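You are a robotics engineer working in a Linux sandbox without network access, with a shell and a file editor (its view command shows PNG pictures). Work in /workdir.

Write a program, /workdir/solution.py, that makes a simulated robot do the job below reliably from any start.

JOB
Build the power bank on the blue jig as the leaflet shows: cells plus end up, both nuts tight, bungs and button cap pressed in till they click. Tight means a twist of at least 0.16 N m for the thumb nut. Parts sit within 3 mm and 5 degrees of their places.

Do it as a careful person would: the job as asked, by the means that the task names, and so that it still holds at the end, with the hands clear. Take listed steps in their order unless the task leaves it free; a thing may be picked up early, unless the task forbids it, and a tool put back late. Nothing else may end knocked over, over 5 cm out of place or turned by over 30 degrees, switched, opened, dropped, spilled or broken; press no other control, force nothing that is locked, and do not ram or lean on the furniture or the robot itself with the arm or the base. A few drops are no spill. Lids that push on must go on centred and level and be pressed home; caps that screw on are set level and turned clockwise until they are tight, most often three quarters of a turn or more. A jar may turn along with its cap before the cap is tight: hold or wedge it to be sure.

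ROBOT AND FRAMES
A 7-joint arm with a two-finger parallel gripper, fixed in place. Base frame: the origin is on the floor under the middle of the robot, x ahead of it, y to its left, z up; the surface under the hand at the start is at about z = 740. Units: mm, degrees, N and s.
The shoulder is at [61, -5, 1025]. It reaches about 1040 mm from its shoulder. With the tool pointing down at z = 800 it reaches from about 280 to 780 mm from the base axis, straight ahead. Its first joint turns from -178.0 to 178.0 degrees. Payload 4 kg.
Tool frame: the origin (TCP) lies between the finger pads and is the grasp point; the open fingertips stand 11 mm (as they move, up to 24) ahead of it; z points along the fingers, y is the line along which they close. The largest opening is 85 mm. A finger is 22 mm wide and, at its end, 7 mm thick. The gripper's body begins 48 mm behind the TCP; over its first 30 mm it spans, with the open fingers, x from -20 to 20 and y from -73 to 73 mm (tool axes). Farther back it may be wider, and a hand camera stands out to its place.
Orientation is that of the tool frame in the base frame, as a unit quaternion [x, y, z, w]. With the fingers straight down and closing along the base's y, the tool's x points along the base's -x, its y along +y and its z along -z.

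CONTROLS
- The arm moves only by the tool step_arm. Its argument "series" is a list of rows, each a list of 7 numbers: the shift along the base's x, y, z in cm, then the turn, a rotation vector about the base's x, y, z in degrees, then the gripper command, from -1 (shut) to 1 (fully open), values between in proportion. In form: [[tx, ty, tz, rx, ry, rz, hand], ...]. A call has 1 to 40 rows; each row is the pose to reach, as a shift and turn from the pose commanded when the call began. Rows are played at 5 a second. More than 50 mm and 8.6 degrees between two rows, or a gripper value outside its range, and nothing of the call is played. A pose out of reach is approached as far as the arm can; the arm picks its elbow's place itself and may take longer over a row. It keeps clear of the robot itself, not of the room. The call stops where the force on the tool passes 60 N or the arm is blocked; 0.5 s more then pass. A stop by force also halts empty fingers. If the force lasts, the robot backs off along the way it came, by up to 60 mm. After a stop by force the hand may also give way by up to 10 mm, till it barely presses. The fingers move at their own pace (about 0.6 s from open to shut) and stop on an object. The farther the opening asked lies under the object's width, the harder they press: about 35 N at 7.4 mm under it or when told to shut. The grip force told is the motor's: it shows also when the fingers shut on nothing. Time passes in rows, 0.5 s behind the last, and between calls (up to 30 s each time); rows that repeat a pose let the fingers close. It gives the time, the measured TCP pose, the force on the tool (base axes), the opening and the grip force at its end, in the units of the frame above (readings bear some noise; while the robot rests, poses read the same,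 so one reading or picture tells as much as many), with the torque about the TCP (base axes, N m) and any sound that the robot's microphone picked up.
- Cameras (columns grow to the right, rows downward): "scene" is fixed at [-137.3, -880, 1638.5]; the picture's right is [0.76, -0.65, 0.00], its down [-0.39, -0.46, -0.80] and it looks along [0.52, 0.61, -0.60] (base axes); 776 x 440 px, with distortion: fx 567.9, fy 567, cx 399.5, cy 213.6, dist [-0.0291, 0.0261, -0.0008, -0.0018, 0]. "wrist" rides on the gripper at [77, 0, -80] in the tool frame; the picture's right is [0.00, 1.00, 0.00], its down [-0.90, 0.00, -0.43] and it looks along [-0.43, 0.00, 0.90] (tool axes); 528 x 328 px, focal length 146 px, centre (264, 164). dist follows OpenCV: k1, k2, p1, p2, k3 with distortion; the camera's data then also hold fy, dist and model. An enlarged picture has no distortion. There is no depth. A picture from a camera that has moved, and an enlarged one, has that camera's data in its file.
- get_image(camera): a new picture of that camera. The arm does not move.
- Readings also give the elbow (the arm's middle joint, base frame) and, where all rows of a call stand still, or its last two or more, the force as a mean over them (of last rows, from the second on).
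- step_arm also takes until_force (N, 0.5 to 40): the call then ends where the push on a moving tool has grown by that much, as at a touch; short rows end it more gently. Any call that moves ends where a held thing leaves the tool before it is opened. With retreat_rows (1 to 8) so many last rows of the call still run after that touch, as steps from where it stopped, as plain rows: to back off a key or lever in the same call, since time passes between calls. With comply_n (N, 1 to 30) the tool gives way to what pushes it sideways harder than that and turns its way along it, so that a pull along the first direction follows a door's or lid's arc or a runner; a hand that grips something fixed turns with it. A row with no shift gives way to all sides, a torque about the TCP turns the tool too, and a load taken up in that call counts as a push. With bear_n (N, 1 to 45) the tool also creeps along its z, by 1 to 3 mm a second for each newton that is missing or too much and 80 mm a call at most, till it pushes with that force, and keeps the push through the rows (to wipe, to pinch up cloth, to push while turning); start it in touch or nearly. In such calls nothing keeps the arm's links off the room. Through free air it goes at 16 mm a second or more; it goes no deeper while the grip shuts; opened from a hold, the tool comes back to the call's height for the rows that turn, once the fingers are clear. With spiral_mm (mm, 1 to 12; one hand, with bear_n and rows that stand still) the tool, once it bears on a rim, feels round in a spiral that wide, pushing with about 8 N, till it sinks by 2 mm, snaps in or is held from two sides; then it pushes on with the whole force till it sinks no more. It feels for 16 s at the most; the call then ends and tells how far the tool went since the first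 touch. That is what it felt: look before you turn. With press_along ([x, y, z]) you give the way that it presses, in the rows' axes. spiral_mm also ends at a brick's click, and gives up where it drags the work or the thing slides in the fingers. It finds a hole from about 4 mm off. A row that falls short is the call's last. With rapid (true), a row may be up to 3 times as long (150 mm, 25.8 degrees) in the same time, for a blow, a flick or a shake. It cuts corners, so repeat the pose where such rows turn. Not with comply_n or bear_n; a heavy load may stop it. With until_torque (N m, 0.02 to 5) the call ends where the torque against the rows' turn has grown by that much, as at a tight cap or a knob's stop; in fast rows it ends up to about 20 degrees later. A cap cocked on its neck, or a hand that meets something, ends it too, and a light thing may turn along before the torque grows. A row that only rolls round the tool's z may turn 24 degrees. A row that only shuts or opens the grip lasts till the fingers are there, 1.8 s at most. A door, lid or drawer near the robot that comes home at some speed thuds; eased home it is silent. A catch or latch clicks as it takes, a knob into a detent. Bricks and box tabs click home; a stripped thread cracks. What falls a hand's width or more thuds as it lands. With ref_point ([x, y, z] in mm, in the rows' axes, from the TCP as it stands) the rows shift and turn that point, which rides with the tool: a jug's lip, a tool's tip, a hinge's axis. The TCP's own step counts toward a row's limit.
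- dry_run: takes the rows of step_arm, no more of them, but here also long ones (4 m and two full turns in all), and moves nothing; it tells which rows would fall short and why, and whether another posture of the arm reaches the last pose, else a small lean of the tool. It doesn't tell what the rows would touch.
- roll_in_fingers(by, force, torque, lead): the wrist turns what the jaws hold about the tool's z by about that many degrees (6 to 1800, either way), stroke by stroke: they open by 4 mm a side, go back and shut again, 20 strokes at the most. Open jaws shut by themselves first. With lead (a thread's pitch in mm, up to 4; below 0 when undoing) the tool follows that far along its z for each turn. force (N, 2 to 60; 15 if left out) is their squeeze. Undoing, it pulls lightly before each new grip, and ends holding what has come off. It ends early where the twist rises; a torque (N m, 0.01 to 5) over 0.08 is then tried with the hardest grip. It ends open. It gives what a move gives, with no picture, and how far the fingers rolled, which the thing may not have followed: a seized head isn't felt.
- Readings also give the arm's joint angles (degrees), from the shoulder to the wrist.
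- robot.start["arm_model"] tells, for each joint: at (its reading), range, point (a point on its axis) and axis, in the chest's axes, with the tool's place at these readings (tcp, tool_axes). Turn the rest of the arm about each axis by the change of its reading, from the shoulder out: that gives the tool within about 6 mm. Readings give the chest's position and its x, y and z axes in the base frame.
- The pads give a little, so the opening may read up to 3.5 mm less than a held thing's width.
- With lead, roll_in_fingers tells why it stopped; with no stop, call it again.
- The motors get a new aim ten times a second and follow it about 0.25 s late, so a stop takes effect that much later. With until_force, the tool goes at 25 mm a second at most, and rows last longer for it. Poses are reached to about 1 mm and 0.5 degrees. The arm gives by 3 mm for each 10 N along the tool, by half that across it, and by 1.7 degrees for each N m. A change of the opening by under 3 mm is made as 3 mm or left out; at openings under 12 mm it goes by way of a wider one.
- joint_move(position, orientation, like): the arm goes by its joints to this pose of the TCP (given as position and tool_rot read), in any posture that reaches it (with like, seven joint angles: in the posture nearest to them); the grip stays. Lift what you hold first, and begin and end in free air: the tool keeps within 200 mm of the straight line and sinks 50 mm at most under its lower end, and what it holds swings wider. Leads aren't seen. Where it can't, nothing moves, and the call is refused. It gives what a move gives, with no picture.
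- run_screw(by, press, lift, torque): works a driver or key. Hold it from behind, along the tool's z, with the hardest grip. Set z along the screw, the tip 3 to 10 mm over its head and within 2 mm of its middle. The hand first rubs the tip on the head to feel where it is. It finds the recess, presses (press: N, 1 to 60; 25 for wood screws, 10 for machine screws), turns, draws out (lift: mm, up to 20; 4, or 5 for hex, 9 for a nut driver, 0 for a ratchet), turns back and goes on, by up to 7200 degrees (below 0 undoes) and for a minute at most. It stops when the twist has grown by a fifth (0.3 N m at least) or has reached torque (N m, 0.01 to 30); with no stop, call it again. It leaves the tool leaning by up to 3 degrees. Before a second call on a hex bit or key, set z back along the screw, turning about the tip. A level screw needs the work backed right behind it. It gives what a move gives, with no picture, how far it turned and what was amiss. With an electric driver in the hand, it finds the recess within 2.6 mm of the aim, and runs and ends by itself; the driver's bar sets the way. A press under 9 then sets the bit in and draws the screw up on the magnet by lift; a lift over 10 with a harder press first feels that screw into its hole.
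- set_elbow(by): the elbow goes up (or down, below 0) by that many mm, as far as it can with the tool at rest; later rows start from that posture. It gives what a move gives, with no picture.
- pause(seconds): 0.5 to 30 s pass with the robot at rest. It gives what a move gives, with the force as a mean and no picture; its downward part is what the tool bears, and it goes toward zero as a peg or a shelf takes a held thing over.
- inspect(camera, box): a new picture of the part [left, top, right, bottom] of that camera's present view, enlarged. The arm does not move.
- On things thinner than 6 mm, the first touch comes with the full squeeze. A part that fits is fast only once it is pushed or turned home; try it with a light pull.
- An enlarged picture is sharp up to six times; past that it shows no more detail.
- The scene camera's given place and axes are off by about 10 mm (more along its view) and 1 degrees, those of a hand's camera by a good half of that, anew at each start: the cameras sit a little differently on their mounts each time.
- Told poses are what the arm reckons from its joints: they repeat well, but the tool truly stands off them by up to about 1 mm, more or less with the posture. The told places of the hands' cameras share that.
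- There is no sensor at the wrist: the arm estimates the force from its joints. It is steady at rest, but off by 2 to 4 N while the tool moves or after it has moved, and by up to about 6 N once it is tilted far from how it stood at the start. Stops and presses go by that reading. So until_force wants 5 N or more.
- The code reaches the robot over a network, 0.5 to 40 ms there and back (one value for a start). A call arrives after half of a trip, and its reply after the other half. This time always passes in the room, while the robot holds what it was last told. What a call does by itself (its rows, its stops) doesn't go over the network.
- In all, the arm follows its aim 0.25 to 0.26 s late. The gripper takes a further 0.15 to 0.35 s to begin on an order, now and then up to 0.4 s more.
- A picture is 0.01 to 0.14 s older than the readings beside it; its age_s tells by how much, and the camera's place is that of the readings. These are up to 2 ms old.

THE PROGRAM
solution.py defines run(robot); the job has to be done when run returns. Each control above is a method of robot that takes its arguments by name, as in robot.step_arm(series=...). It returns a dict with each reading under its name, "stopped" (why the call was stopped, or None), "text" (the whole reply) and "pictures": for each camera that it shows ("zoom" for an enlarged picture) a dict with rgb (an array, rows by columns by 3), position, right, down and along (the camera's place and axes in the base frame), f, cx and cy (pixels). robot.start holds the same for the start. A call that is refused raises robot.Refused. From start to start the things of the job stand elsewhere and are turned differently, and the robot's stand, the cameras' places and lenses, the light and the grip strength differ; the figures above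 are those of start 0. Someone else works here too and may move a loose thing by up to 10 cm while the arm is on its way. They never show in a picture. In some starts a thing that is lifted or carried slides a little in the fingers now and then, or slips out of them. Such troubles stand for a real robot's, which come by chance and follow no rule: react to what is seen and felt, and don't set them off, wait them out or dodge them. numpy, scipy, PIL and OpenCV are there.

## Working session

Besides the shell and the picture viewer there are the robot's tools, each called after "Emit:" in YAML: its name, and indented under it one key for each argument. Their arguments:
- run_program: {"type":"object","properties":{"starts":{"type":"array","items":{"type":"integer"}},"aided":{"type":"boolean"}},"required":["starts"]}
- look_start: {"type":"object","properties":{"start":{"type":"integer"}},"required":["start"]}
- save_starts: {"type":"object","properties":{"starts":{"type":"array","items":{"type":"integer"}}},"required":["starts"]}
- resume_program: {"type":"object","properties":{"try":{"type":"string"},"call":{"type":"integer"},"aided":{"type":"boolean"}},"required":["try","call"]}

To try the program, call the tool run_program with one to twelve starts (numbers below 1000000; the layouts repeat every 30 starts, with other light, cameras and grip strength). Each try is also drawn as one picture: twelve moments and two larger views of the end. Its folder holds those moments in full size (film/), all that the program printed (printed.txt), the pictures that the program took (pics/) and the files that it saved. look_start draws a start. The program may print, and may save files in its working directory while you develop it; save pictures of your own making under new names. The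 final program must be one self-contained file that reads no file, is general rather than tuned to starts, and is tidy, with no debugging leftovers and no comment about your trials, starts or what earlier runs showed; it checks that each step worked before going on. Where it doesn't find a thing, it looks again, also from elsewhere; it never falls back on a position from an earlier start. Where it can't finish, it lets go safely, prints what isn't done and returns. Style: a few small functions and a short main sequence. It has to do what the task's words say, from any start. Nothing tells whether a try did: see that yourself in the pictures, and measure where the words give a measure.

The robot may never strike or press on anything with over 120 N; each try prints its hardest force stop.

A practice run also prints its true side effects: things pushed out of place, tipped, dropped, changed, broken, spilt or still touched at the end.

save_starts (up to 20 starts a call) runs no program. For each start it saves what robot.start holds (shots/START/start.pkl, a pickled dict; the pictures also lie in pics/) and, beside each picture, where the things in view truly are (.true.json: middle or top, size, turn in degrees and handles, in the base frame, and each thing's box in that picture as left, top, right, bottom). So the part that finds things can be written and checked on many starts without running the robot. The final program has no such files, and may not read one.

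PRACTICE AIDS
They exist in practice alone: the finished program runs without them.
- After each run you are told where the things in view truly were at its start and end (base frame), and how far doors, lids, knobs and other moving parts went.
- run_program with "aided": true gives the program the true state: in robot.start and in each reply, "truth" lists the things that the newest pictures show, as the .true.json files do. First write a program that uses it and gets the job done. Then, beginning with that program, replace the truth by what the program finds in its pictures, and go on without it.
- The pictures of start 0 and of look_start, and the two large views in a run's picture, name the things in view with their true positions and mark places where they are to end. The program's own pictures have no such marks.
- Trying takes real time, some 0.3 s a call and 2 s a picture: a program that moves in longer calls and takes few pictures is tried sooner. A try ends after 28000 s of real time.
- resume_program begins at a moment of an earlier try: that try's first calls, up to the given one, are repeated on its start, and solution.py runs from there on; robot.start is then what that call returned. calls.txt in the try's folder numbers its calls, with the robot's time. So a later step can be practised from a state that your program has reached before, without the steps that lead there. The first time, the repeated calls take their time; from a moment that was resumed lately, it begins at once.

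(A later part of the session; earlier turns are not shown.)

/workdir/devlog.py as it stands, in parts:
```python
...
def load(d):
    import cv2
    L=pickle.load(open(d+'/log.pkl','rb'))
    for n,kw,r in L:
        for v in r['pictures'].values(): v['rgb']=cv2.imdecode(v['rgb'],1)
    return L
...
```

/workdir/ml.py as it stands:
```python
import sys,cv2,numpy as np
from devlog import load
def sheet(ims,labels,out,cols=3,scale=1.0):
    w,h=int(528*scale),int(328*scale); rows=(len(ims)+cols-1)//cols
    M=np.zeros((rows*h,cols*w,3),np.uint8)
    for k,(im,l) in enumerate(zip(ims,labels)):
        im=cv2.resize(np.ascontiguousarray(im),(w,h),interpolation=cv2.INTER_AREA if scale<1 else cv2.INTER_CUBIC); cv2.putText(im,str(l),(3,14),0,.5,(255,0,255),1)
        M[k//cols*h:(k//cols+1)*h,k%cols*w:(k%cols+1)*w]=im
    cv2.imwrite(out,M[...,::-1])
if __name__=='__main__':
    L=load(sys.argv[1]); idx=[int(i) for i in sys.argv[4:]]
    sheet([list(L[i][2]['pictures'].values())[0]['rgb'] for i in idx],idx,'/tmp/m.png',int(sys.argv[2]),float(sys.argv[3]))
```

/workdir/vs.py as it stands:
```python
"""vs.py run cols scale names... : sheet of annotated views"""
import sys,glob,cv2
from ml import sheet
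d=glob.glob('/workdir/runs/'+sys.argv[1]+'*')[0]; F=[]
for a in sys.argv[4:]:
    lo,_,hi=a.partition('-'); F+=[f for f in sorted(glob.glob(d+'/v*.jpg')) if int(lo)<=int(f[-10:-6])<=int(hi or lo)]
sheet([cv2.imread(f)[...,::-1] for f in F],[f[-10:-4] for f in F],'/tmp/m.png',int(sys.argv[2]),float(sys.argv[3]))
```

View /workdir/runs/019_start1/film.png

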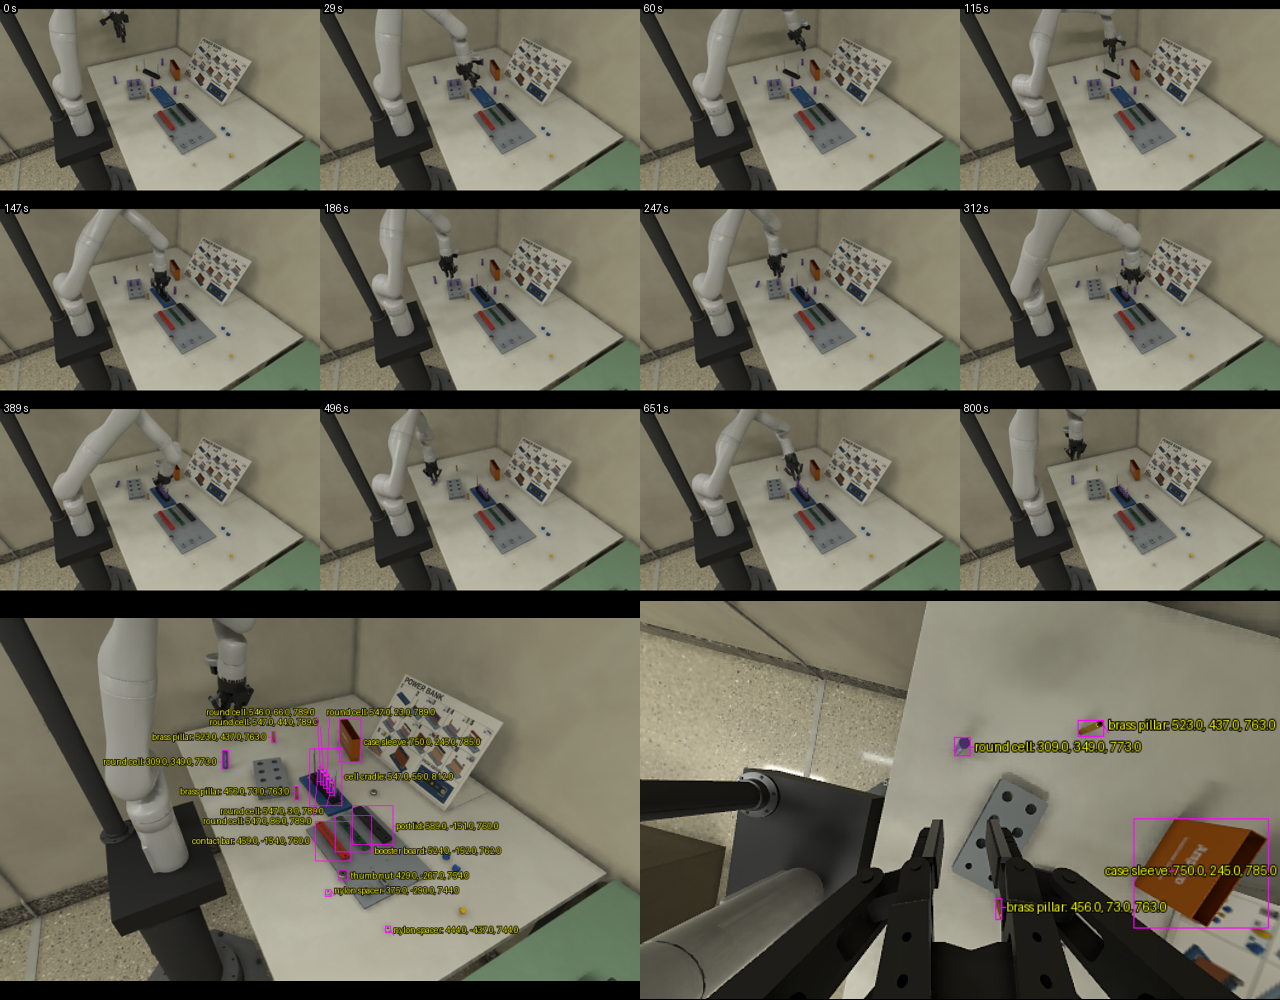

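```bash
cd /workdir; sed -n '71,100p;146,160p' runs/019_start1/trace.txt | cut -c1-230; cat > lg.py <<'E'
"""lg.py run a b : calls a..b in short"""
import sys,glob,pickle,numpy as np
d=glob.glob('/workdir/runs/'+sys.argv[1]+'*')[0]; L=pickle.load(open(d+'/log.pkl','rb'))
for i in range(int(sys.argv[2]),int(sys.argv[3])+1):
    n,kw,r=L[i]
    k={a:(f'{len(b)}rows last {np.round(b[-1],1).tolist()}' if a=='series' else b) for a,b in kw.items() if a not in('box',)}
    print(i,n,k,'|',r.get('time_s'),r.get('position'),'op',r.get('opening'),'gf',r.get('grip_force'),'F',r.get('wrist_force'),r.get('stopped'),r.get('heard'))
E
python lg.py 019_start1 92 97; python lg.py 019_start4 0 0; grep -B12 -A6 -m1 TROUBLE runs/019_start4/trace.txt | cut -c1-230
```

```text
[169] ===== cell 31.5
[175] measure cell(741.8,425.4,772.7 y-53.1 t0.3 s0.60) cell(741.8,425.5,772.7 y-50.6 t0.3 s0.60)
[175] plan 3.0 18.3 [11, 11] drop 0 tool z [0.4, 0.3, -0.86] [0.01, 0.5, -0.87] held [-32.5, -0.0, 66.8]
[177] hover cell(740.7,426.0,772.7 y-53.2 t0.3 s0.76) [-1.03, 0.58, -0.05]
[179] lower [0] end [-0.29, 0.52, -0.58] False [0.6, -0.4, 0.9] [0.33, -0.08, 0.23] 29.2
[180] grip 18.5 21.7 [0.7, -0.9, 1.4]
[185] held 0.54 shift [0.35, -0.94, 0.19] turn [-0.05, 0.06, -0.03] 18.5
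[185] held 0.54 shift [-0.51, -0.85, 0.47] turn [-0.07, -0.82, -0.04] 18.5
[185] guide cradle(546.1,54.9,764.0 y89.3 t0.0 s0.23) [0.2, 0.04, 0.0]
[187] lower [19, -3] end [0.42, 0.09, 18.73] True [0.7, -0.2, 2.2] [-0.06, 0.09, 0.27] 18.5
[189] lower [18.73, -3.0] end [-0.27, -0.5, 18.53] True [0.3, 0.0, 2.2] [-0.11, 0.09, 0.17] 18.5
[191] lower [18.53, -3.0] end [-0.13, 0.28, 18.53] True [0.2, -1.3, 1.8] [0.07, 0.06, 0.1] 18.5
[193] lower [18.53, -3.0] end [0.38, 0.01, 18.93] True [-0.3, -0.4, 1.7] [0.09, -0.01, 0.18] 18.5
[195] lower [18.93, -3.0] end [0.25, -0.37, 0.03] False [-0.5, 0.3, 6.5] [0.02, 0.12, 0.08] 18.5
[197] checkpoint 197
[197] ===== cell 52.5
[203] measure cell(391.3,239.8,772.6 y0.5 t0.0 s0.12) cell(399.0,235.7,775.6 y-103.6 t23.4 s0.21)
[209] around cell(333.5,319.2,747.6 y-30.3 t90.0 s0.59) cell(342.4,334.2,748.1 y150.0 t90.0 s0.33) cell(320.9,298.8,772.4 y-2.0 t180.0 s0.18)
[215] measure cell(333.0,317.5,748.6 y-30.5 t89.8 s0.63) cell(333.0,317.5,748.6 y-30.3 t89.4 s0.63)
[215] plan 4.88 18.3 [11, 11] drop 0 tool z [-0.0, -0.0, -1.0] [0.0, 0.0, -1.0] held [61.0, -0.0, 19.51]
[217] hover cell(332.5,317.7,748.6 y-30.5 t89.8 s0.53) [-0.46, 0.22, -0.07]
[219] lower [0] end [0.04, -0.3, 0.32] False [1.3, -0.4, -1.8] [0.19, 0.06, -0.02] 29.2
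[220] grip 17.9 17.2 [1.6, -0.5, -1.6]
[224] held 0.52 shift [-0.14, -0.31, 0.32] turn [0.0, -0.01, 0.01] 17.9
[224] held 0.61 shift [-1.91, -0.4, 2.18] turn [0.0, 0.69, 0.02] 17.9
[226] lower [1, -3] end [0.5, -0.0, -2.59] False [0.0, -1.4, -0.9] [0.3, 0.05, -0.08] 17.9
[234] measure cell(314.9,346.9,747.4 y-120.2 t90.0 s0.56) cell(314.9,346.9,747.4 y-121.1 t90.5 s0.56)
[234] plan 5.56 18.3 [11, 11] drop 0 tool z [-0.06, -0.1, -0.99] [0.0, -0.0, -1.0] held [-57.0, -0.0, 20.51]
[236] hover cell(316.0,345.2,747.5 y-120.3 t90.0 s0.42) [1.07, -1.71, 0.09]
[238] lower [0] end [0.22, 0.09, -0.12] False [0.6, -0.4, -2.5] [0.12, 0.07, 0.02] 28.9
[334] lower [17.24, -3.0] end [0.4, 0.58, 17.54] True [0.2, -2.4, -3.0] [-0.13, -0.07, -0.46] 18.5
[336] lower [17.54, -3.0] end [-0.24, -0.44, 16.54] True [-1.0, -0.9, -1.8] [-0.14, -0.21, -0.22] 18.5
[338] lower [16.54, -3.0] end [0.23, 0.04, 17.14] True [0.8, -0.9, -3.5] [-0.26, -0.09, -0.27] 18.5
[340] lower [17.14, -3.0] end [0.36, 0.14, 16.94] True [-0.7, -2.2, -2.8] [0.0, -0.18, -0.37] 18.5
[342] lower [16.94, -3.0] end [-0.41, 0.21, 16.84] True [-1.3, -1.2, -3.7] [-0.17, -0.32, -0.18] 18.5
[344] lower [16.84, -3.0] end [0.32, 0.26, 17.14] True [1.0, 0.0, -3.4] [-0.27, 0.0, -0.58] 18.5
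[344] TROUBLE the part did not go in
[346] held 0.14 shift [0.58, -0.1, 0.42] turn [0.0, 0.01, -0.0] 18.5
[346] held 0.18 shift [-1.45, -0.28, -1.62] turn [-0.0, 7.75, 0.0] 18.5
[348] lower [1, -3] end [0.15, -0.25, -1.63] False [-0.4, -1.6, -0.1] [0.1, -0.34, 0.04] 18.5
[357] measure cell(314.5,349.7,771.2 y1.7 t179.8 s0.39) cell(311.9,349.6,771.5 y2.4 t174.7 s0.48)
[357] TROUBLE there is no way to grip the cell
[364] measure cell(314.3,349.5,772.1 y0.7 t179.8 s0.38) cell(309.6,348.9,772.8 y-87.0 t170.6 s0.65)
[364] TROUBLE there is no way to grip the cell
[371] measure cell(314.4,349.6,771.8 y2.0 t179.8 s0.39) cell(309.8,348.9,772.5 y-87.0 t170.6 s0.64)
92 step_arm {'series': '9rows last [0.0, 0.0, -2.2, -0.0, 0.0, 0.0, -0.3]', 'until_force': 8} | 189.2 [400.9, 237.8, 820.8] op 29.6 gf 0.2 F [2.2, -0.9, -1.1] None None
93 step_arm {'series': '3rows last [0.0, 0.0, 0.0, 0.0, 0.0, 0.0, -0.8]'} | 190.9 [400.9, 237.8, 820.9] op 18.5 gf 19.5 F [2.1, -1.0, -1.0] None None
94 step_arm {'series': '4rows last [0.0, 0.0, 2.2, 0.0, 0.0, 0.0, -0.8]'} | 192.2 [401.3, 237.2, 842.5] op 18.5 gf 19.5 F [0.8, 1.0, -1.6] None None
95 step_arm {'series': '20rows last [14.4, -23.5, 1.4, -0.2, 0.0, 55.6, -0.8]'} | 193.4 [401.1, 237.6, 924.2] op 9.2 gf 0.0 F [1.5, 0.1, -1.1] stopped in row 5: the held thing left the tool; the commanded pose is now the measured one None
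96 step_arm {'series': '5rows last [0.0, 0.0, 3.0, 0.0, 0.0, 0.0, -0.8]'} | 195.0 [401.2, 237.5, 954.5] op 9.2 gf 0.1 F [0.6, 0.2, -1.7] None None
97 step_arm {'series': '14rows last [-18.2, 10.3, -9.7, 6.1, -19.0, -30.9, -0.8]'} | 198.3 [219.6, 340.0, 857.6] op 9.2 gf 0.2 F [0.4, 0.9, 0.8] None None
0 start {} | 0.0 [424.5, -107.1, 1087.3] op 85.1 gf 0.1 F [0.0, 0.0, 0.0] None None
[140] grip 18.1 24.0 [-1.1, -0.5, 1.6]
[144] held 0.5 shift [-0.01, 0.07, -0.36] turn [-0.02, 0.21, -0.0] 18.1
[144] held 0.5 shift [-0.04, 0.05, -0.24] turn [-0.0, 0.39, -0.0] 18.1
[144] guide cradle(546.9,55.2,763.7 y90.2 t0.0 s0.54) [0.04, -0.14, 0.0]
[146] lower [19, -3] end [0.67, -0.11, -0.64] False [0.1, -1.4, 5.3] [0.21, 0.17, 0.12] 18.1
[148] checkpoint 148
[148] ===== cell 31.5
[154] measure cell(609.7,268.4,771.3 y143.0 t0.2 s0.65) cell(609.7,268.3,771.3 y142.9 t0.4 s0.65)
[154] plan 0.38 18.3 [11, 11] drop 0 tool z [-0.0, -0.0, -1.0] [0.0, -0.0, -1.0] held [0.0, -0.0, 72.51]
[156] hover cell(608.7,268.1,771.3 y143.4 t0.2 s0.55) [-1.01, -0.28, 0.02]
[158] lower [0] end [-0.25, -0.41, -0.25] False [-0.5, -0.3, 1.0] [0.23, 0.02, 0.03] 28.9
[159] grip 18.1 24.2 [-0.3, -1.0, 0.7]
[161] TROUBLE the arm was stopped on its way (stopped in row 6: the held thing left the tool; the commanded pose is now the measured one)
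[168] measure cell(566.5,448.0,771.5 y-3.9 t0.1 s0.68) cell(566.5,448.0,771.5 y-10.4 t0.1 s0.67)
[168] plan 1.12 18.3 [11, 11] drop 0 tool z [0.0, -0.0, -1.0] [0.0, -0.0, -1.0] held [0.0, -0.0, 72.51]
[170] hover cell(565.9,447.2,771.5 y-3.7 t0.1 s0.61) [-0.56, -0.76, 0.01]
[172] lower [0] end [0.24, 0.29, -0.45] False [0.1, -2.0, 1.2] [0.38, -0.03, 0.15] 28.9
[173] grip 18.1 23.2 [0.1, -2.2, 1.7]
[177] held 0.51 shift [-0.31, 0.09, -0.19] turn [0.02, -0.07, -0.0] 18.1
```

```bash
cd /workdir; sed -n '100,122p' runs/019_start1/trace.txt | cut -c1-200; rm -f /tmp/m.png; python vs.py 019_start1 3 0.8 215 234 357 364
```

```text
[238] lower [0] end [0.22, 0.09, -0.12] False [0.6, -0.4, -2.5] [0.12, 0.07, 0.02] 28.9
[239] grip 18.5 16.9 [0.8, -0.3, -2.4]
[243] held 0.46 shift [0.15, -0.8, -0.23] turn [0.0, -0.05, 0.03] 17.9
[243] held 0.47 shift [0.72, -0.79, -0.84] turn [0.0, 0.29, 0.03] 17.9
[245] lower [1, -3] end [-0.14, 0.05, -1.27] False [1.0, -1.0, 1.7] [0.13, 0.05, 0.14] 17.9
[253] measure cell(313.1,349.5,748.2 y-30.3 t89.9 s0.58) cell(313.0,349.7,748.1 y-30.3 t89.6 s0.55)
[253] plan 4.73 18.3 [11, 11] drop 0 tool z [-0.0, -0.0, -1.0] [0.0, 0.0, -1.0] held [61.0, -0.0, 19.51]
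[255] hover cell(312.6,350.1,748.2 y-30.0 t89.9 s0.55) [-0.52, 0.59, -0.06]
[257] lower [0] end [0.21, -0.16, 0.23] False [0.8, -1.1, -1.0] [0.37, -0.13, -0.1] 30.0
[258] grip 17.9 18.0 [0.8, -0.7, -1.1]
[262] held 0.6 shift [-0.3, -0.25, -0.02] turn [0.0, -0.05, 0.03] 17.9
[262] held 0.64 shift [-2.14, -0.27, 1.65] turn [0.0, 0.77, 0.04] 17.9
[264] lower [1, -3] end [0.14, 0.51, -1.07] False [0.7, -1.5, 4.2] [0.31, 0.14, 0.01] 17.9
[273] measure cell(311.9,346.3,748.4 y59.4 t90.0 s0.50) cell(311.2,346.7,748.1 y59.3 t84.8 s0.51)
[273] plan 8.99 18.3 [11, 11] drop 0 tool z [-0.7, 0.33, -0.64] [-0.01, -0.64, -0.77] held [33.78, -0.0, 69.31]
[275] hover cell(311.8,344.7,748.4 y59.8 t90.0 s0.43) [-0.03, -1.54, -0.01]
[277] lower [0] end [0.06, 0.06, -0.12] False [1.1, 0.1, 0.2] [0.13, -0.04, -0.04] 28.9
[278] grip 18.5 17.2 [0.9, -0.1, 0.0]
[282] held 0.49 shift [0.68, -0.25, 0.72] turn [0.01, -0.0, -0.01] 18.5
[282] held 0.53 shift [-0.2, -0.4, 1.81] turn [-0.02, 2.48, 0.02] 18.5
[282] guide cradle(545.7,54.8,764.1 y89.3 t0.0 s0.38) [-0.19, -0.1, 0.0]
[284] lower [19, -3] end [0.1, -0.05, 18.14] True [0.1, 0.4, -2.8] [-0.26, -0.01, -0.37] 18.5
[286] lower [18.14, -3.0] end [-0.49, 0.27, 18.04] True [1.0, 0.8, -3.0] [-0.34, -0.11, -0.26] 18.5
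```

View /tmp/m.png

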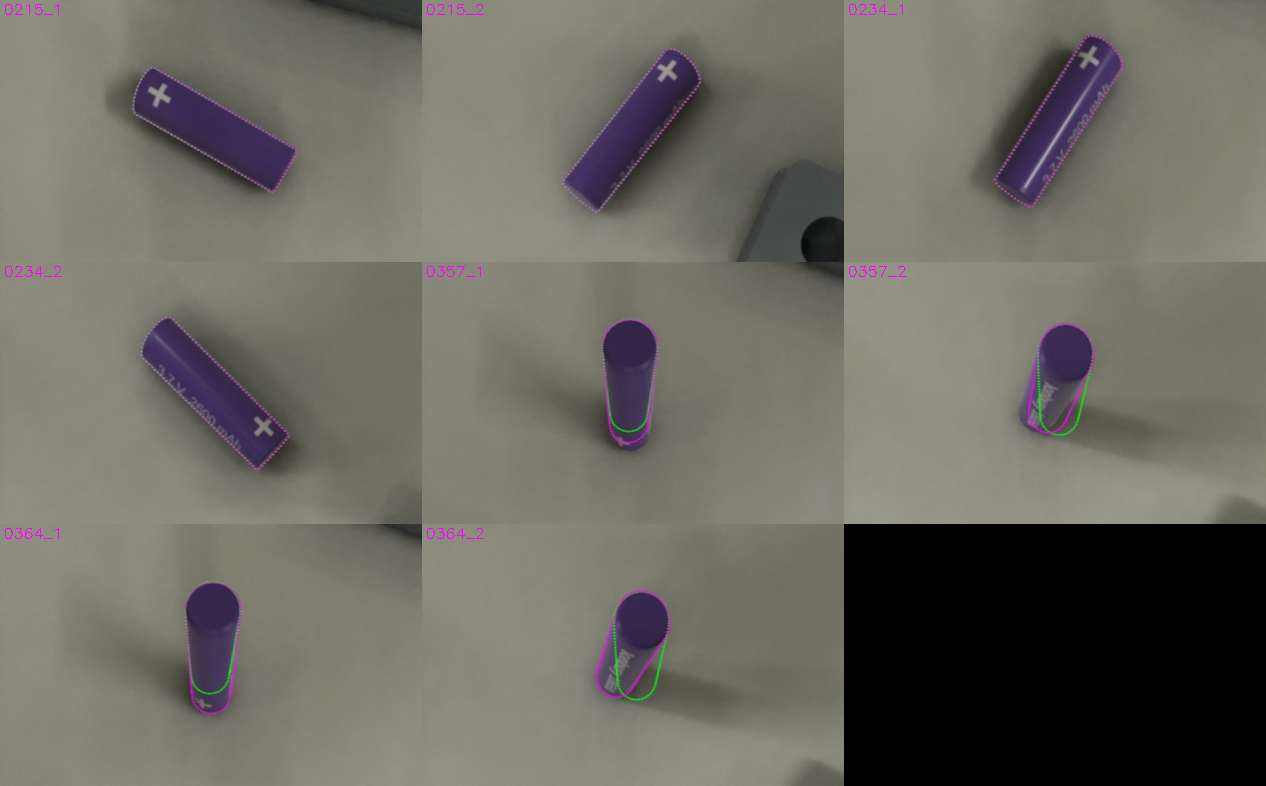

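```bash
cd /workdir; sed -n '4,20p' runs/019_start2/trace.txt | cut -c1-220; grep -A14 "did not go in" runs/019_start2/trace.txt | cut -c1-220; rm -f /tmp/m.png; python vs.py 019_start2 3 0.8 46-80
```

```text
[46] checkpoint 46
[46] ===== cradle 0
[51] measure cradle(565.9,561.3,752.8 y156.4 t0.3 s0.66) cradle(565.9,561.3,752.9 y156.4 t0.8 s0.66)
[51] plan 10.65 26 [11, 11] drop 0 tool z [0.17, 0.39, -0.9] [0.0, -0.0, -1.0] held [0.0, -0.0, 45.17]
[54] hover cradle(566.0,560.6,752.8 y156.4 t0.3 s0.74) [0.03, -0.71, -0.05]
[56] lower [0] end [0.02, 0.46, 0.33] False [0.8, -0.5, 1.9] [0.04, 0.01, 0.0] 36.6
[57] grip 16.6 0.2 [0.6, -0.5, 1.9]
[58] TROUBLE the cradle was not gripped
[64] measure cradle(567.2,564.6,752.8 y156.4 t0.3 s0.65) cradle(567.2,564.6,752.9 y156.4 t0.9 s0.65)
[64] plan 8.48 26 [11, 11] drop 0 tool z [0.37, 0.0, -0.93] [-0.0, -0.34, -0.94] held [8.21, -0.0, 43.72]
[66] hover cradle(566.2,565.1,752.8 y156.4 t0.3 s0.73) [-0.99, 0.5, -0.03]
[68] lower [0] end [0.26, 0.04, 0.66] False [1.2, -0.6, 1.3] [0.1, 0.25, -0.06] 36.6
[69] grip 25.9 24.1 [1.2, -0.7, 1.5]
[73] held 0.32 shift [-0.07, 0.12, 0.14] turn [0.0, 0.06, 0.0] 25.9
[73] held 0.33 shift [-0.99, -0.03, 2.02] turn [-0.0, -0.1, -0.01] 25.9
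[73] guide jig(545.7,104.2,745.5 y90.0 t0.0 s0.55) [0.29, -0.0, 0.01]
[75] lower [9, -3] end [1.02, 0.17, 6.96] True [1.9, -0.1, 0.6] [0.23, 0.16, 0.0] 25.9
[135] TROUBLE the part did not go in
[144] measure cradle(318.5,-312.4,751.5 y2.3 t0.0 s0.10) cradle(318.3,-313.9,750.5 y2.0 t7.3 s0.10)
[150] around cradle(315.0,-280.0,751.5 y23.8 t0.0 s0.19) cradle(243.4,-310.7,751.5 y25.2 t0.0 s0.15) cradle(470.1,-215.0,751.5 y88.9 t0.0 s0.12)
[156] measure cradle(312.2,-278.5,751.0 y22.1 t0.0 s0.20) cradle(311.3,-278.1,751.2 y22.7 t5.7 s0.20)
[186] stock jig(545.4,104.2,745.5 y90.0 t0.0 s0.70) leaflet(806.2,-136.6,764.2 y88.4 t0.0 s0.34) tray(589.3,-185.6,742.9 y-90.0 t0.4 s0.52) rack(535.8,354.2,751.3 y90.0 t0.3 s0.52) sleeve(698.7,390.1,785.2 y80.8 t0.1 s0.
[192] measure cradle(653.0,-121.5,759.4 y90.3 t0.1 s0.31) cradle(652.6,-121.9,760.0 y90.5 t3.0 s0.34)
[198] around cradle(652.9,-120.6,759.9 y90.1 t0.0 s0.31) cradle(653.1,-185.0,759.6 y90.0 t0.0 s0.19) cradle(655.0,-4.4,759.6 y87.6 t0.0 s0.17)
[204] measure cradle(653.5,-116.4,759.4 y90.1 t0.1 s0.29) cradle(653.1,-115.6,759.5 y90.7 t3.6 s0.31)
[234] stock jig(545.4,104.2,745.5 y90.0 t0.0 s0.70) leaflet(806.2,-136.6,764.2 y88.4 t0.0 s0.34) tray(589.3,-185.6,742.9 y-90.0 t0.4 s0.52) rack(535.8,354.2,751.3 y90.0 t0.3 s0.52) sleeve(698.1,389.8,785.5 y80.5 t0.2 s0.
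[240] measure cradle(313.3,-278.3,750.3 y22.1 t0.0 s0.22) cradle(312.9,-278.8,750.3 y22.6 t2.8 s0.23)
[246] around cradle(316.4,-283.3,751.6 y21.6 t0.0 s0.23) cradle(246.0,-311.4,751.6 y21.9 t0.0 s0.15) cradle(409.4,-248.4,751.5 y19.8 t0.0 s0.14)
[252] measure cradle(312.5,-278.3,751.7 y22.1 t0.0 s0.23) cradle(313.5,-278.2,750.2 y21.4 t2.9 s0.21)
[282] stock jig(545.4,104.2,745.5 y90.0 t0.0 s0.70) leaflet(806.2,-136.6,764.2 y88.4 t0.0 s0.34) tray(589.3,-185.6,742.9 y-90.0 t0.4 s0.52) rack(535.8,354.2,751.3 y90.0 t0.3 s0.52) sleeve(698.4,390.3,785.1 y80.9 t0.1 s0.
[288] measure cradle(653.5,-121.3,759.7 y90.1 t0.0 s0.32) cradle(653.0,-121.8,760.2 y90.5 t3.4 s0.37)
[294] around cradle(653.0,-120.6,760.0 y90.1 t0.1 s0.32) cradle(653.1,-199.8,759.6 y90.0 t0.0 s0.18) cradle(653.7,-4.1,759.6 y89.2 t0.0 s0.17)
```

View /tmp/m.png

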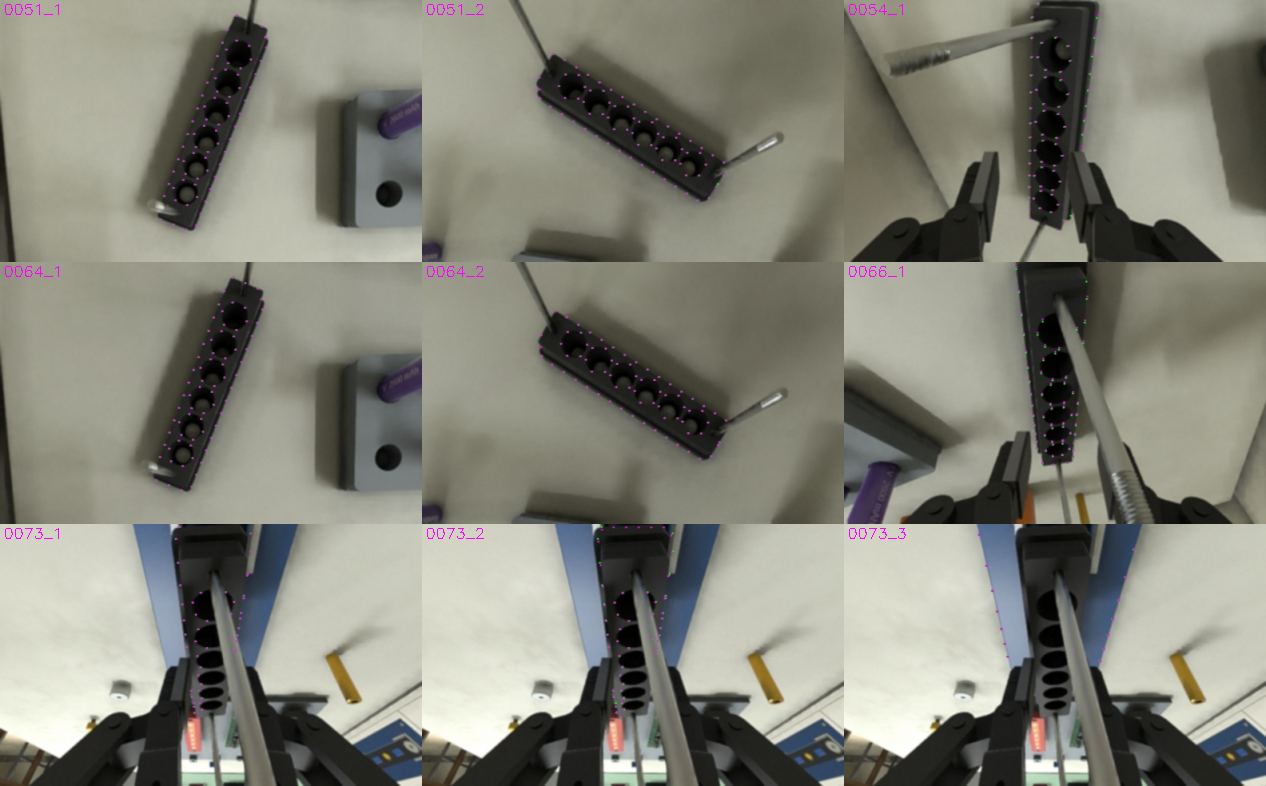

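```bash
cd /workdir; cat > tt.sh <<'E'
#!/bin/bash
# tt.sh run from-pattern count : trace with repeated 'lower' lines squeezed
f=$(ls -d runs/$1*|head -1)/trace.txt
awk -v a="$2" -v b="$3" '{n=substr($1,2)+0} n>=a&&n<=b{ if($2=="lower"){c++; if(c<=3)print; else {last=$0}} else {if(c>3)print "   ...(" c " lowers) " last; c=0; print}}' $f | cut -c1-${4:-190}
E
chmod +x tt.sh; grep -n "=====\|TROUBLE" runs/019_start5/trace.txt | tail -14 | cut -c1-100;  grep "=====\|TROUBLE" runs/019_start3/trace.txt | cut -c1-60 | head -24 | tr '\n' ' '
```

```text
138:[280] ===== board 0
149:[300] ===== sleeve 0
160:[320] ===== lid 0
171:[342] ===== thumb nut -69
189:[366] TROUBLE the nut did not get tight
231:[445] TROUBLE the part did not go in
238:[471] TROUBLE there is no way to grip the thumb nut
278:[549] TROUBLE the part did not go in
321:[631] TROUBLE the part did not go in
326:[643] TROUBLE there is no way to grip the thumb nut
366:[720] TROUBLE the part did not go in
371:[732] TROUBLE there is no way to grip the thumb nut
411:[809] TROUBLE the part did not go in
416:[821] TROUBLE there is no way to grip the thumb nut
[46] ===== cradle 0 [76] ===== cell -52.5 [95] ===== cell -31.5 [114] ===== cell -10.5 [132] ===== cell 10.5 [151] ===== cell 31.5 [169] ===== cell 52.5 [187] ===== pillar -69 [264] TROUBLE the part did not go in [337] ===== pillar 69 [359] ===== contact bar 0 [379] ===== spacer -69 [406] ===== spacer 69 [480] ===== board 0 [499] ===== sleeve 0 [519] ===== lid 0 [540] ===== thumb nut -69 [562] ===== thumb nut 69 [622] ===== button cap 0 [627] TROUBLE there is no way to grip the button cap [634] TROUBLE there is no way to grip the button cap [641] TROUBLE there is no way to grip the button cap [648] TROUBLE there is no way to grip the button cap [655] TROUBLE there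 is no way to grip the button cap 
```

```bash
cd /workdir; ./tt.sh 019_start5 342 480 330; echo; ./tt.sh 019_start3 187 480 150
```

```text
[342] checkpoint 342
[342] ===== thumb nut -69
[348] measure nut(635.6,-62.8,745.9 y-4.4 t0.2 s0.58) nut(635.2,-62.8,746.0 y-7.5 t3.2 s0.61)
[348] plan 1.44 22.4 [11, 11] drop 0 tool z [-0.0, 0.0, -1.0] [-0.0, -0.0, -1.0] held [0.0, -0.0, 25.36]
[350] hover nut(635.1,-62.9,746.0 y-6.3 t0.2 s0.65) [-0.5, -0.08, 0.07]
[352] lower [0] end [0.06, 0.24, 0.16] False [-1.2, -0.2, 1.6] [-0.06, -0.08, -0.21] 33.3
[353] grip 22.9 36.0 [-1.4, -0.3, 1.2]
[356] held 0.76 shift [-0.07, 0.28, -0.36] turn [0.0, 0.03, 0.0] 22.9
[356] held 0.78 shift [0.16, 0.3, -0.57] turn [0.0, 1.41, 0.0] 22.9
[356] guide rod(546.4,-63.8,861.7 y-0.0 t0.0 s0.60) [0.3, 0.09, -0.0]
[358] lower [11, 0] end [-0.22, -0.14, 5.36] True [-0.8, -0.9, 1.4] [0.08, 0.25, 0.09] 22.9
[359] roll [-0.92, 0.16, 3.76] : [320.0, 107.0, 1337.1] | chest position: [0.1, -0.1, 1024.8] | chest axes: [[1.0, 0.0, 0.0], [0.0, 1.0, 0.0], [0.0, 0.0, 1.0]] | fingers rolled: 930.0 | strokes: 6
[360] roll [0.08, 0.06, 3.36] : [323.0, 112.1, 1333.9] | chest position: [0.1, -0.1, 1024.8] | chest axes: [[1.0, 0.0, 0.0], [0.0, 1.0, 0.0], [0.0, 0.0, 1.0]] | fingers rolled: 900.0 | strokes: 6
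[361] roll [-0.32, 0.36, 3.16] : [305.9, 57.9, 1361.0] | chest position: [0.1, -0.1, 1024.8] | chest axes: [[1.0, 0.0, 0.0], [0.0, 1.0, 0.0], [0.0, 0.0, 1.0]] | fingers rolled: 321.0 | strokes: 4 | stopped: the twist at the wrist rose to the torque asked for
[362] roll [-0.22, 0.16, 3.26] : [307.0, 59.0, 1360.9] | chest position: [0.1, -0.1, 1024.8] | chest axes: [[1.0, 0.0, 0.0], [0.0, 1.0, 0.0], [0.0, 0.0, 1.0]] | fingers rolled: 1.0 | strokes: 2 | stopped: the twist at the wrist rose to the torque asked for
[363] roll [-0.42, 0.16, 3.56] : [307.0, 62.1, 1360.1] | chest position: [0.1, -0.1, 1024.8] | chest axes: [[1.0, 0.0, 0.0], [0.0, 1.0, 0.0], [0.0, 0.0, 1.0]] | fingers rolled: 2.0 | strokes: 2 | stopped: the twist at the wrist rose to the torque asked for
[364] roll [-0.22, 0.36, 3.66] : [307.0, 65.1, 1359.0] | chest position: [0.1, -0.1, 1024.8] | chest axes: [[1.0, 0.0, 0.0], [0.0, 1.0, 0.0], [0.0, 0.0, 1.0]] | fingers rolled: 2.0 | strokes: 2 | stopped: the twist at the wrist rose to the torque asked for
[365] roll [-0.22, 0.36, 3.86] : [307.9, 67.0, 1358.0] | chest position: [0.1, -0.1, 1024.8] | chest axes: [[1.0, 0.0, 0.0], [0.0, 1.0, 0.0], [0.0, 0.0, 1.0]] | fingers rolled: 2.0 | strokes: 2 | stopped: the twist at the wrist rose to the torque asked for
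[366] roll [-0.82, 0.26, 3.96] : [308.0, 68.1, 1358.0] | chest position: [0.1, -0.1, 1024.8] | chest axes: [[1.0, 0.0, 0.0], [0.0, 1.0, 0.0], [0.0, 0.0, 1.0]] | fingers rolled: 1.0 | strokes: 2 | stopped: the twist at the wrist rose to the torque asked for
[366] TROUBLE the nut did not get tight
[369] held 0.1 shift [0.04, 0.0, 0.02] turn [0.0, -0.0, -0.0] 13.3
[369] held 0.11 shift [-0.29, 0.01, -0.71] turn [0.0, 5.55, 0.0] 13.3
[375] measure nut(699.5,-318.1,753.5 y3.0 t0.3 s0.66) nut(699.1,-317.7,753.5 y10.3 t5.9 s0.65)
[375] plan 5.83 22.4 [11, 11] drop 0 tool z [0.0, 0.01, -1.0] [-0.0, -0.0, -1.0] held [8.0, -0.0, 26.86]
[377] hover nut(698.9,-318.0,753.5 y4.1 t0.3 s0.69) [-0.65, 0.06, 0.02]
[379] lower [0] end [-0.19, -0.18, -0.04] False [0.0, -0.4, 0.7] [-0.12, 0.11, -0.12] 33.3
[380] grip 22.1 42.0 [0.4, -0.2, 0.9]
[383] held 0.74 shift [0.12, 0.26, -1.01] turn [0.0, -0.09, 0.0] 22.1
[383] held 0.75 shift [0.79, 0.27, -1.83] turn [0.0, 0.73, 0.0] 22.1
[383] guide rod(546.1,-63.9,861.7 y-0.0 t0.0 s0.18) [0.0, 0.0, -0.0]
[385] lower [11, 0] end [0.4, 0.16, 12.43] True [-1.3, -0.4, 0.9] [0.01, -0.02, -0.31] 22.1
[387] lower [12.43, 0.0] end [0.21, -0.33, 12.43] True [-0.2, 1.1, 0.8] [-0.08, 0.14, -0.13] 22.1
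[389] lower [12.43, 0.0] end [0.05, 0.55, 12.43] True [-0.8, -0.7, 0.9] [0.14, -0.12, -0.13] 22.1
   ...(31 lowers) [445] lower [12.53, 0.0] end [0.52, 0.46, 12.63] True [0.3, -0.5, 2.3] [-0.08, 0.33, -0.09] 22.1
[445] TROUBLE the part did not go in
[448] held 0.73 shift [-0.66, 0.09, 0.89] turn [0.0, 0.29, 0.0] 22.1
[448] held 0.75 shift [-0.54, 0.04, 0.84] turn [0.0, 1.32, -0.0] 22.1
[450] lower [1, -3] end [-0.52, -0.46, -0.24] False [-2.2, -0.4, 4.2] [-0.13, 0.04, -0.16] 22.1
[459] measure nut(347.0,-322.2,750.8 y0.7 t90.0 s0.07) nut(346.9,-322.2,750.8 y0.8 t91.0 s0.07)
[465] around nut(572.6,-376.2,758.8 y18.9 t90.0 s0.43) nut(528.4,-254.0,758.8 y176.3 t90.0 s0.36) nut(445.2,-493.9,758.9 y158.7 t89.9 s0.35)
[471] measure nut(571.4,-382.2,759.3 y90.6 t90.4 s0.40) nut(572.6,-382.1,759.6 y-89.3 t79.3 s0.40)
[471] TROUBLE there is no way to grip the thumb nut
[478] measure nut(326.9,337.8,746.5 y-136.7 t0.0 s0.62) nut(327.0,337.8,746.4 y-136.3 t0.2 s0.63)
[478] plan 1.44 22.4 [11, 11] drop 0 tool z [-0.0, -0.0, -1.0] [-0.0, -0.0, -1.0] held [0.0, -0.0, 25.36]
[480] hover nut(327.1,337.9,746.4 y-136.3 t0.0 s0.69) [0.17, 0.06, -0.12]

[187] checkpoint 187
[187] ===== pillar -69
[193] measure pillar(421.8,43.8,762.2 y1.1 t0.2 s0.62) pillar(421.8,43.7,762.2 y0.6 t0.4 s0.62)
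[193] plan 1.37 11.6 [11, 11] drop 0 tool z [0.0, -0.0, -1.0] [0.0, -0.0, -1.0] held [-4.0, -0.0, 53.6]
[195] hover pillar(420.0,44.3,762.3 y1.3 t0.2 s0.74) [-1.75, 0.52, 0.08]
[197] lower [0] end [-0.12, 0.28, -0.15] False [-1.0, 2.0, 0.6] [-0.36, -0.28, -0.07] 22.8
[198] grip 11.2 30.3 [-1.0, 2.0, 0.4]
[202] held 0.64 shift [0.04, -0.83, -0.51] turn [-0.05, -0.06, -0.0] 11.2
[202] held 0.71 shift [1.16, -0.86, -1.54] turn [-0.03, 0.38, 0.0] 11.2
[202] guide rod(545.3,34.6,862.2 y-0.0 t0.0 s0.34) [-0.91, -0.55, -0.01]
[204] lower [96, -3] end [0.65, 0.03, 95.92] True [-0.4, 1.7, 0.6] [-0.27, -0.09, -0.09] 11.2
[206] lower [95.92, -3.0] end [-0.24, -0.45, 95.72] True [0.5, 1.1, -0.3] [-0.21, 0.01, -0.07] 11.2
[208] lower [95.72, -3.0] end [0.1, -0.18, 96.02] True [-0.5, 1.3, 1.3] [-0.23, -0.33, -0.13] 11.2
   ...(31 lowers) [264] lower [69.02, -3.0] end [-0.63, -0.07, 68.52] True [-0.6, 1.7, 0.0] [-0.36, -0.05, -0.04] 11.2
[264] TROUBLE the part did not go in
[266] held 0.73 shift [0.55, -0.17, -0.65] turn [-0.03, 0.07, -0.0] 11.2
[266] held 0.74 shift [1.24, -0.16, -1.3] turn [-0.05, 0.31, 0.0] 11.2
[268] lower [1, -3] end [0.65, 0.04, 0.09] True [-0.9, 1.9, 1.7] [-0.28, -0.2, -0.02] 11.2
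[276] measure pillar(438.6,157.8,762.0 y-115.4 t0.3 s0.54) pillar(438.6,157.7,762.0 y-116.0 t0.5 s0.53)
[276] plan 1.1 11.6 [11, 11] drop 0 tool z [-0.01, -0.0, -1.0] [0.0, -0.0, -1.0] held [-4.0, -0.0, 53.6]
[278] hover pillar(436.3,157.2,762.1 y-115.0 t0.3 s0.70) [-2.27, -0.58, 0.08]
[280] lower [0] end [0.16, 0.26, 0.55] False [0.1, 1.4, 1.6] [-0.21, -0.14, 0.03] 22.3
[281] grip 11.2 27.2 [0.2, 1.4, 1.7]
[285] held 0.65 shift [-0.23, -0.85, -0.64] turn [-0.04, -0.06, 0.0] 11.2
[285] held 0.7 shift [1.06, -0.88, -1.69] turn [-0.02, 0.8, 0.0] 11.2
[285] guide rod(545.4,34.6,862.2 y0.0 t0.0 s0.29) [-0.8, -0.58, -0.01]
[287] lower [96, -3] end [0.56, -0.09, 95.64] True [-0.9, 0.8, 0.9] [0.0, -0.13, -0.04] 11.2
[289] lower [95.64, -3.0] end [-0.04, 0.42, 95.64] True [0.4, 0.1, 0.0] [0.01, -0.07, -0.09] 11.2
[291] lower [95.64, -3.0] end [0.3, -0.2, 95.64] True [0.0, 1.7, 1.5] [-0.28, -0.03, -0.1] 11.2
   ...(25 lowers) [335] lower [95.84, -3.0] end [-0.27, 0.52, -0.66] True [2.3, 0.9, 1.6] [-0.19, 0.02, -0.14] 11.2
[337] checkpoint 337
[337] ===== pillar 69
[343] measure pillar(418.1,235.9,762.4 y-8.3 t0.1 s0.64) pillar(418.1,235.9,762.3 y-5.7 t0.2 s0.64)
[343] plan 1.04 11.6 [11, 11] drop 0 tool z [-0.0, -0.0, -1.0] [0.0, -0.0, -1.0] held [-4.0, -0.0, 53.6]
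[345] hover pillar(416.3,235.8,762.4 y-8.0 t0.1 s0.72) [-1.78, -0.17, 0.07]
[347] lower [0] end [0.12, -0.04, 0.08] False [1.7, 1.3, 0.6] [-0.36, -0.03, -0.1] 22.3
[348] grip 11.2 27.3 [1.9, 1.3, 0.6]
[351] held 0.69 shift [-0.24, -0.95, -0.33] turn [-0.06, 0.02, -0.0] 11.2
[351] held 0.72 shift [0.67, -0.9, -0.94] turn [-0.07, 0.99, 0.0] 11.2
[351] guide rod(546.4,173.5,862.2 y0.0 t0.0 s0.44) [-0.32, 0.41, -0.0]
[353] lower [96, -3] end [1.25, 0.05, 96.12] True [0.0, 0.4, 1.0] [-0.15, -0.18, -0.06] 11.2
[355] lower [96.12, -3.0] end [0.96, -0.24, 96.12] True [0.1, 1.4, 0.2] [-0.31, -0.26, -0.09] 11.2
[357] lower [96.12, -3.0] end [-0.3, 0.14, -0.38] True [0.2, 1.1, 1.5] [-0.21, -0.19, -0.02] 11.2
[359] checkpoint 359
[359] ===== contact bar 0
[365] measure bar(524.1,-120.2,759.8 y89.8 t0.4 s0.71) bar(524.0,-119.8,759.8 y89.6 t2.8 s0.73)
[365] plan 0.56 24 [11, 11] drop 0 tool z [0.0, -0.01, -1.0] [0.0, -0.0, -1.0] held [0.0, -0.0, 22.28]
[368] hover bar(524.9,-120.4,759.8 y89.9 t0.4 s0.58) [0.86, -0.18, 0.06]
[370] lower [0] end [0.04, 0.2, -0.43] False [2.1, 1.2, 2.2] [-0.32, 0.07, -0.08] 35.5
[371] grip 24.0 35.5 [0.8, 1.1, 0.9]
[375] held 0.7 shift [-0.1, -0.83, -0.94] turn [-0.01, -0.2, -0.05] 24.0
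[375] held 0.71 shift [0.04, -0.81, -1.1] turn [-0.01, -0.37, -0.04] 24.0
[375] guide rod(546.8,173.3,862.2 y-0.0 t0.0 s0.49) [0.11, 0.17, 0.0]
[377] lower [50, -3] end [0.21, 0.35, 0.34] True [-1.3, 1.8, 1.6] [-0.24, -0.34, -0.18] 24.0
[379] checkpoint 379
[379] ===== spacer -69
[385] measure spacer(421.3,-304.9,742.2 y-0.9 t0.2 s0.58) spacer(421.2,-304.8,742.0 y-2.3 t2.2 s0.58)
[385] plan 3.26 11.7 [11, 11] drop 0 tool z [-0.0, 0.0, -1.0] [0.0, -0.0, -1.0] held [0.0, -0.0, 28.6]
[387] hover spacer(419.6,-302.5,742.3 y-1.0 t0.2 s0.53) [-1.66, 2.39, 0.08]
[389] lower [0] end [-0.27, -0.02, -0.11] False [-0.2, 0.8, 0.9] [-0.12, -0.26, -0.01] 22.3
[390] grip 11.5 27.3 [-0.1, 0.9, 1.0]
[394] held 0.4 shift [-0.34, -0.42, -0.29] turn [-0.01, -0.0, -0.0] 11.5
[394] held 0.47 shift [2.28, -0.69, -3.64] turn [-0.01, 0.26, -0.0] 11.5
[394] guide rod(546.1,36.6,862.2 y-0.0 t0.0 s0.48) [-0.16, 1.51, 0.0]
[396] lower [41, -3] end [1.0, 0.08, 38.86] True [-0.1, 1.7, 0.3] [-0.24, -0.26, -0.04] 11.5
[398] lower [38.86, -3.0] end [0.11, 0.29, 38.86] True [0.7, 1.6, 0.4] [-0.25, -0.18, -0.02] 11.5
[400] lower [38.86, -3.0] end [0.15, -0.33, 39.16] True [0.9, 0.8, -0.7] [-0.06, -0.12, -0.13] 11.5
   ...(5 lowers) [404] lower [39.06, -3.0] end [0.03, -0.08, -1.94] False [0.0, 0.3, 3.7] [-0.19, 0.12, -0.04] 11.5
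[406] checkpoint 406
[406] ===== spacer 69
[411] measure spacer(434.0,-343.7,742.1 y-17.3 t0.1 s0.56) spacer(434.2,-343.7,742.1 y-11.4 t6.0 s0.53)
[411] plan 3.26 11.7 [11, 11] drop 0 tool z [-0.0, 0.0, -1.0] [0.0, -0.0, -1.0] held [0.0, -0.0, 28.6]
[413] hover spacer(432.8,-341.5,742.1 y-17.2 t0.1 s0.55) [-1.19, 2.26, 0.08]
[415] lower [0] end [-0.48, -0.1, -0.24] False [-0.2, 1.1, 0.5] [-0.28, -0.11, -0.12] 22.8
[416] grip 11.5 32.0 [0.0, 1.2, 0.5]
[420] held 0.45 shift [-0.51, -0.52, -0.68] turn [-0.01, -0.03, -0.0] 11.5
[420] held 0.5 shift [1.91, -0.7, -3.77] turn [-0.01, 0.02, -0.0] 11.5
[420] guide rod(546.4,174.4,862.2 y0.0 t0.0 s0.48) [-0.27, 1.29, 0.0]
[422] lower [41, -3] end [0.09, 0.34, 39.28] True [-0.1, 1.0, 0.3] [-0.16, -0.11, -0.07] 11.5
[424] lower [39.28, -3.0] end [0.7, -0.04, 39.48] True [0.5, 0.7, 0.5] [-0.15, 0.05, -0.09] 11.5
[426] lower [39.48, -3.0] end [-1.06, -0.07, 24.18] True [-0.3, 1.6, 0.2] [-0.28, -0.02, -0.08] 11.5
   ...(29 lowers) [478] lower [24.78, -3.0] end [-0.34, 1.23, -1.82] False [0.8, 0.8, 2.9] [-0.22, -0.06, -0.05] 11.5
[480] checkpoint 480
[480] ===== board 0
```

```bash
cd /workdir; ./tt.sh 019_start3 622 635 200; head -3 runs/019_start3/trace.txt | cut -c1-1400;  ./tt.sh 019_start6 160 175 200; ./tt.sh 019_start4 180 205 200; grep -h "\] jig" runs/019*/trace.txt; rm -f /tmp/m.png; python vs.py 019_start3 2 0.8 627
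```

```text
[622] checkpoint 622
[622] ===== button cap 0
[627] measure cap(434.1,-243.0,751.7 y8.7 t179.9 s0.64) cap(434.1,-243.0,751.9 y5.1 t174.8 s0.63)
[627] TROUBLE there is no way to grip the button cap
[634] measure cap(433.5,-242.9,752.4 y2.3 t179.8 s0.57) cap(433.7,-242.8,752.3 y4.3 t175.2 s0.57)
[634] TROUBLE there is no way to grip the button cap
[14] lower [4, 0, -4, -8] end [-0.13, 0.55, 0.22] True [0.1, -0.1, 1.5] [-0.02, -0.16, -0.01] 0.0
[16] jig jig(546.8,104.6,746.2 y89.9 t0.0 s0.68) [-2.71, -0.97, 0.01] [0.2, 0.31, -0.14]
[46] stock jig(546.8,104.6,746.2 y89.9 t0.0 s0.68) leaflet(818.6,-63.1,765.5 y89.4 t0.3 s0.39) tray(591.3,-185.4,744.0 y-90.1 t0.6 s0.58) rack(547.6,331.7,751.6 y95.8 t0.2 s0.64) sleeve(701.1,478.9,785.5 y7.3 t0.4 s0.65) bar(523.2,-120.7,760.7 y90.0 t0.3 s0.69) board(588.6,-120.7,757.3 y90.0 t0.2 s0.59) cradle(668.5,332.1,752.6 y89.1 t0.1 s0.73) lid(653.7,-120.7,761.0 y90.0 t0.1 s0.59) cell(569.8,359.4,780.7 y2.1 t0.2 s0.72) cell(638.8,181.9,773.7 y-0.4 t0.3 s0.68) cell(412.6,243.9,772.7 y-1.1 t0.2 s0.63) cell(426.7,396.7,774.1 y6.3 t0.1 s0.63) cell(469.8,431.4,772.0 y1.0 t0.1 s0.63) cell(316.7,323.1,772.9 y-6.2 t0.2 s0.61) pillar(421.6,44.0,763.4 y3.9 t0.3 s0.76) pillar(437.7,157.7,764.7 y-2.4 t0.4 s0.73) bung(633.2,6.9,747.1 y27.4 t90.0 s0.69) bung(668.8,-287.8,755.2 y-126.3 t90.0 s0.64) cap(434.1,-242.7,748.1 y4.3 t0.0 s0.57) nut(792.3,-280.2,747.3 y-1.1 t0.1 s0.65) nut(617.0,-363.5,746.2 y-3.9 t0.1 s0.58) spacer(421.2,-304.5,745.1 y-1.1 t0.0 s0.63) spacer(434.2,-343.4,745.1 y-1.5 t0.0 s0.61)
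[161] held 0.35 shift [-0.23, -0.24, 0.08] turn [-0.01, -0.13, 0.0] 18.0
[161] held 0.37 shift [0.8, -0.49, -1.3] turn [-0.07, -1.08, -0.0] 18.0
[161] guide cradle(545.1,105.2,763.6 y89.4 t0.0 s0.37) [-0.58, 0.08, 0.0]
[163] lower [19, -3] end [-0.37, -0.58, 0.24] True [0.6, 0.8, 1.4] [-0.19, 0.16, -0.02] 18.0
[165] checkpoint 165
[165] ===== cell 52.5
[171] measure cell(698.0,530.8,772.2 y2.8 t179.6 s0.65) cell(697.9,530.9,772.2 y3.7 t179.4 s0.65)
[171] TROUBLE there is no way to grip the cell
[181] checkpoint 181
[181] ===== cell 52.5
[187] measure cell(601.2,282.1,748.3 y-32.1 t90.0 s0.34) cell(600.8,281.7,748.6 y-32.1 t86.7 s0.32)
[193] around cell(615.3,303.8,748.3 y147.6 t90.0 s0.63)
[199] measure cell(616.0,304.3,747.5 y-32.3 t89.9 s0.54) cell(615.8,304.4,748.0 y-33.6 t88.0 s0.55)
[199] TROUBLE there is no way to grip the cell
[16] jig jig(546.3,55.0,746.0 y89.3 t0.0 s0.70) [-5.27, -3.05, 0.86] [0.17, 0.34, 0.69]
[16] jig jig(545.4,104.2,745.5 y90.0 t0.0 s0.70) [5.31, -2.9, -4.12] [0.45, 0.01, -0.13]
[16] jig jig(546.8,104.6,746.2 y89.9 t0.0 s0.68) [-2.71, -0.97, 0.01] [0.2, 0.31, -0.14]
[16] jig jig(546.4,55.1,745.7 y90.1 t0.0 s0.74) [5.17, 4.02, -3.84] [0.73, -0.34, 0.05]
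[16] jig jig(546.0,5.0,745.6 y90.0 t0.0 s0.72) [3.54, -0.6, 3.27] [-0.29, -0.35, -0.2]
[16] jig jig(545.8,105.5,745.5 y89.5 t0.0 s0.74) [-0.3, -3.21, 3.04] [0.27, -0.41, 0.31]
```

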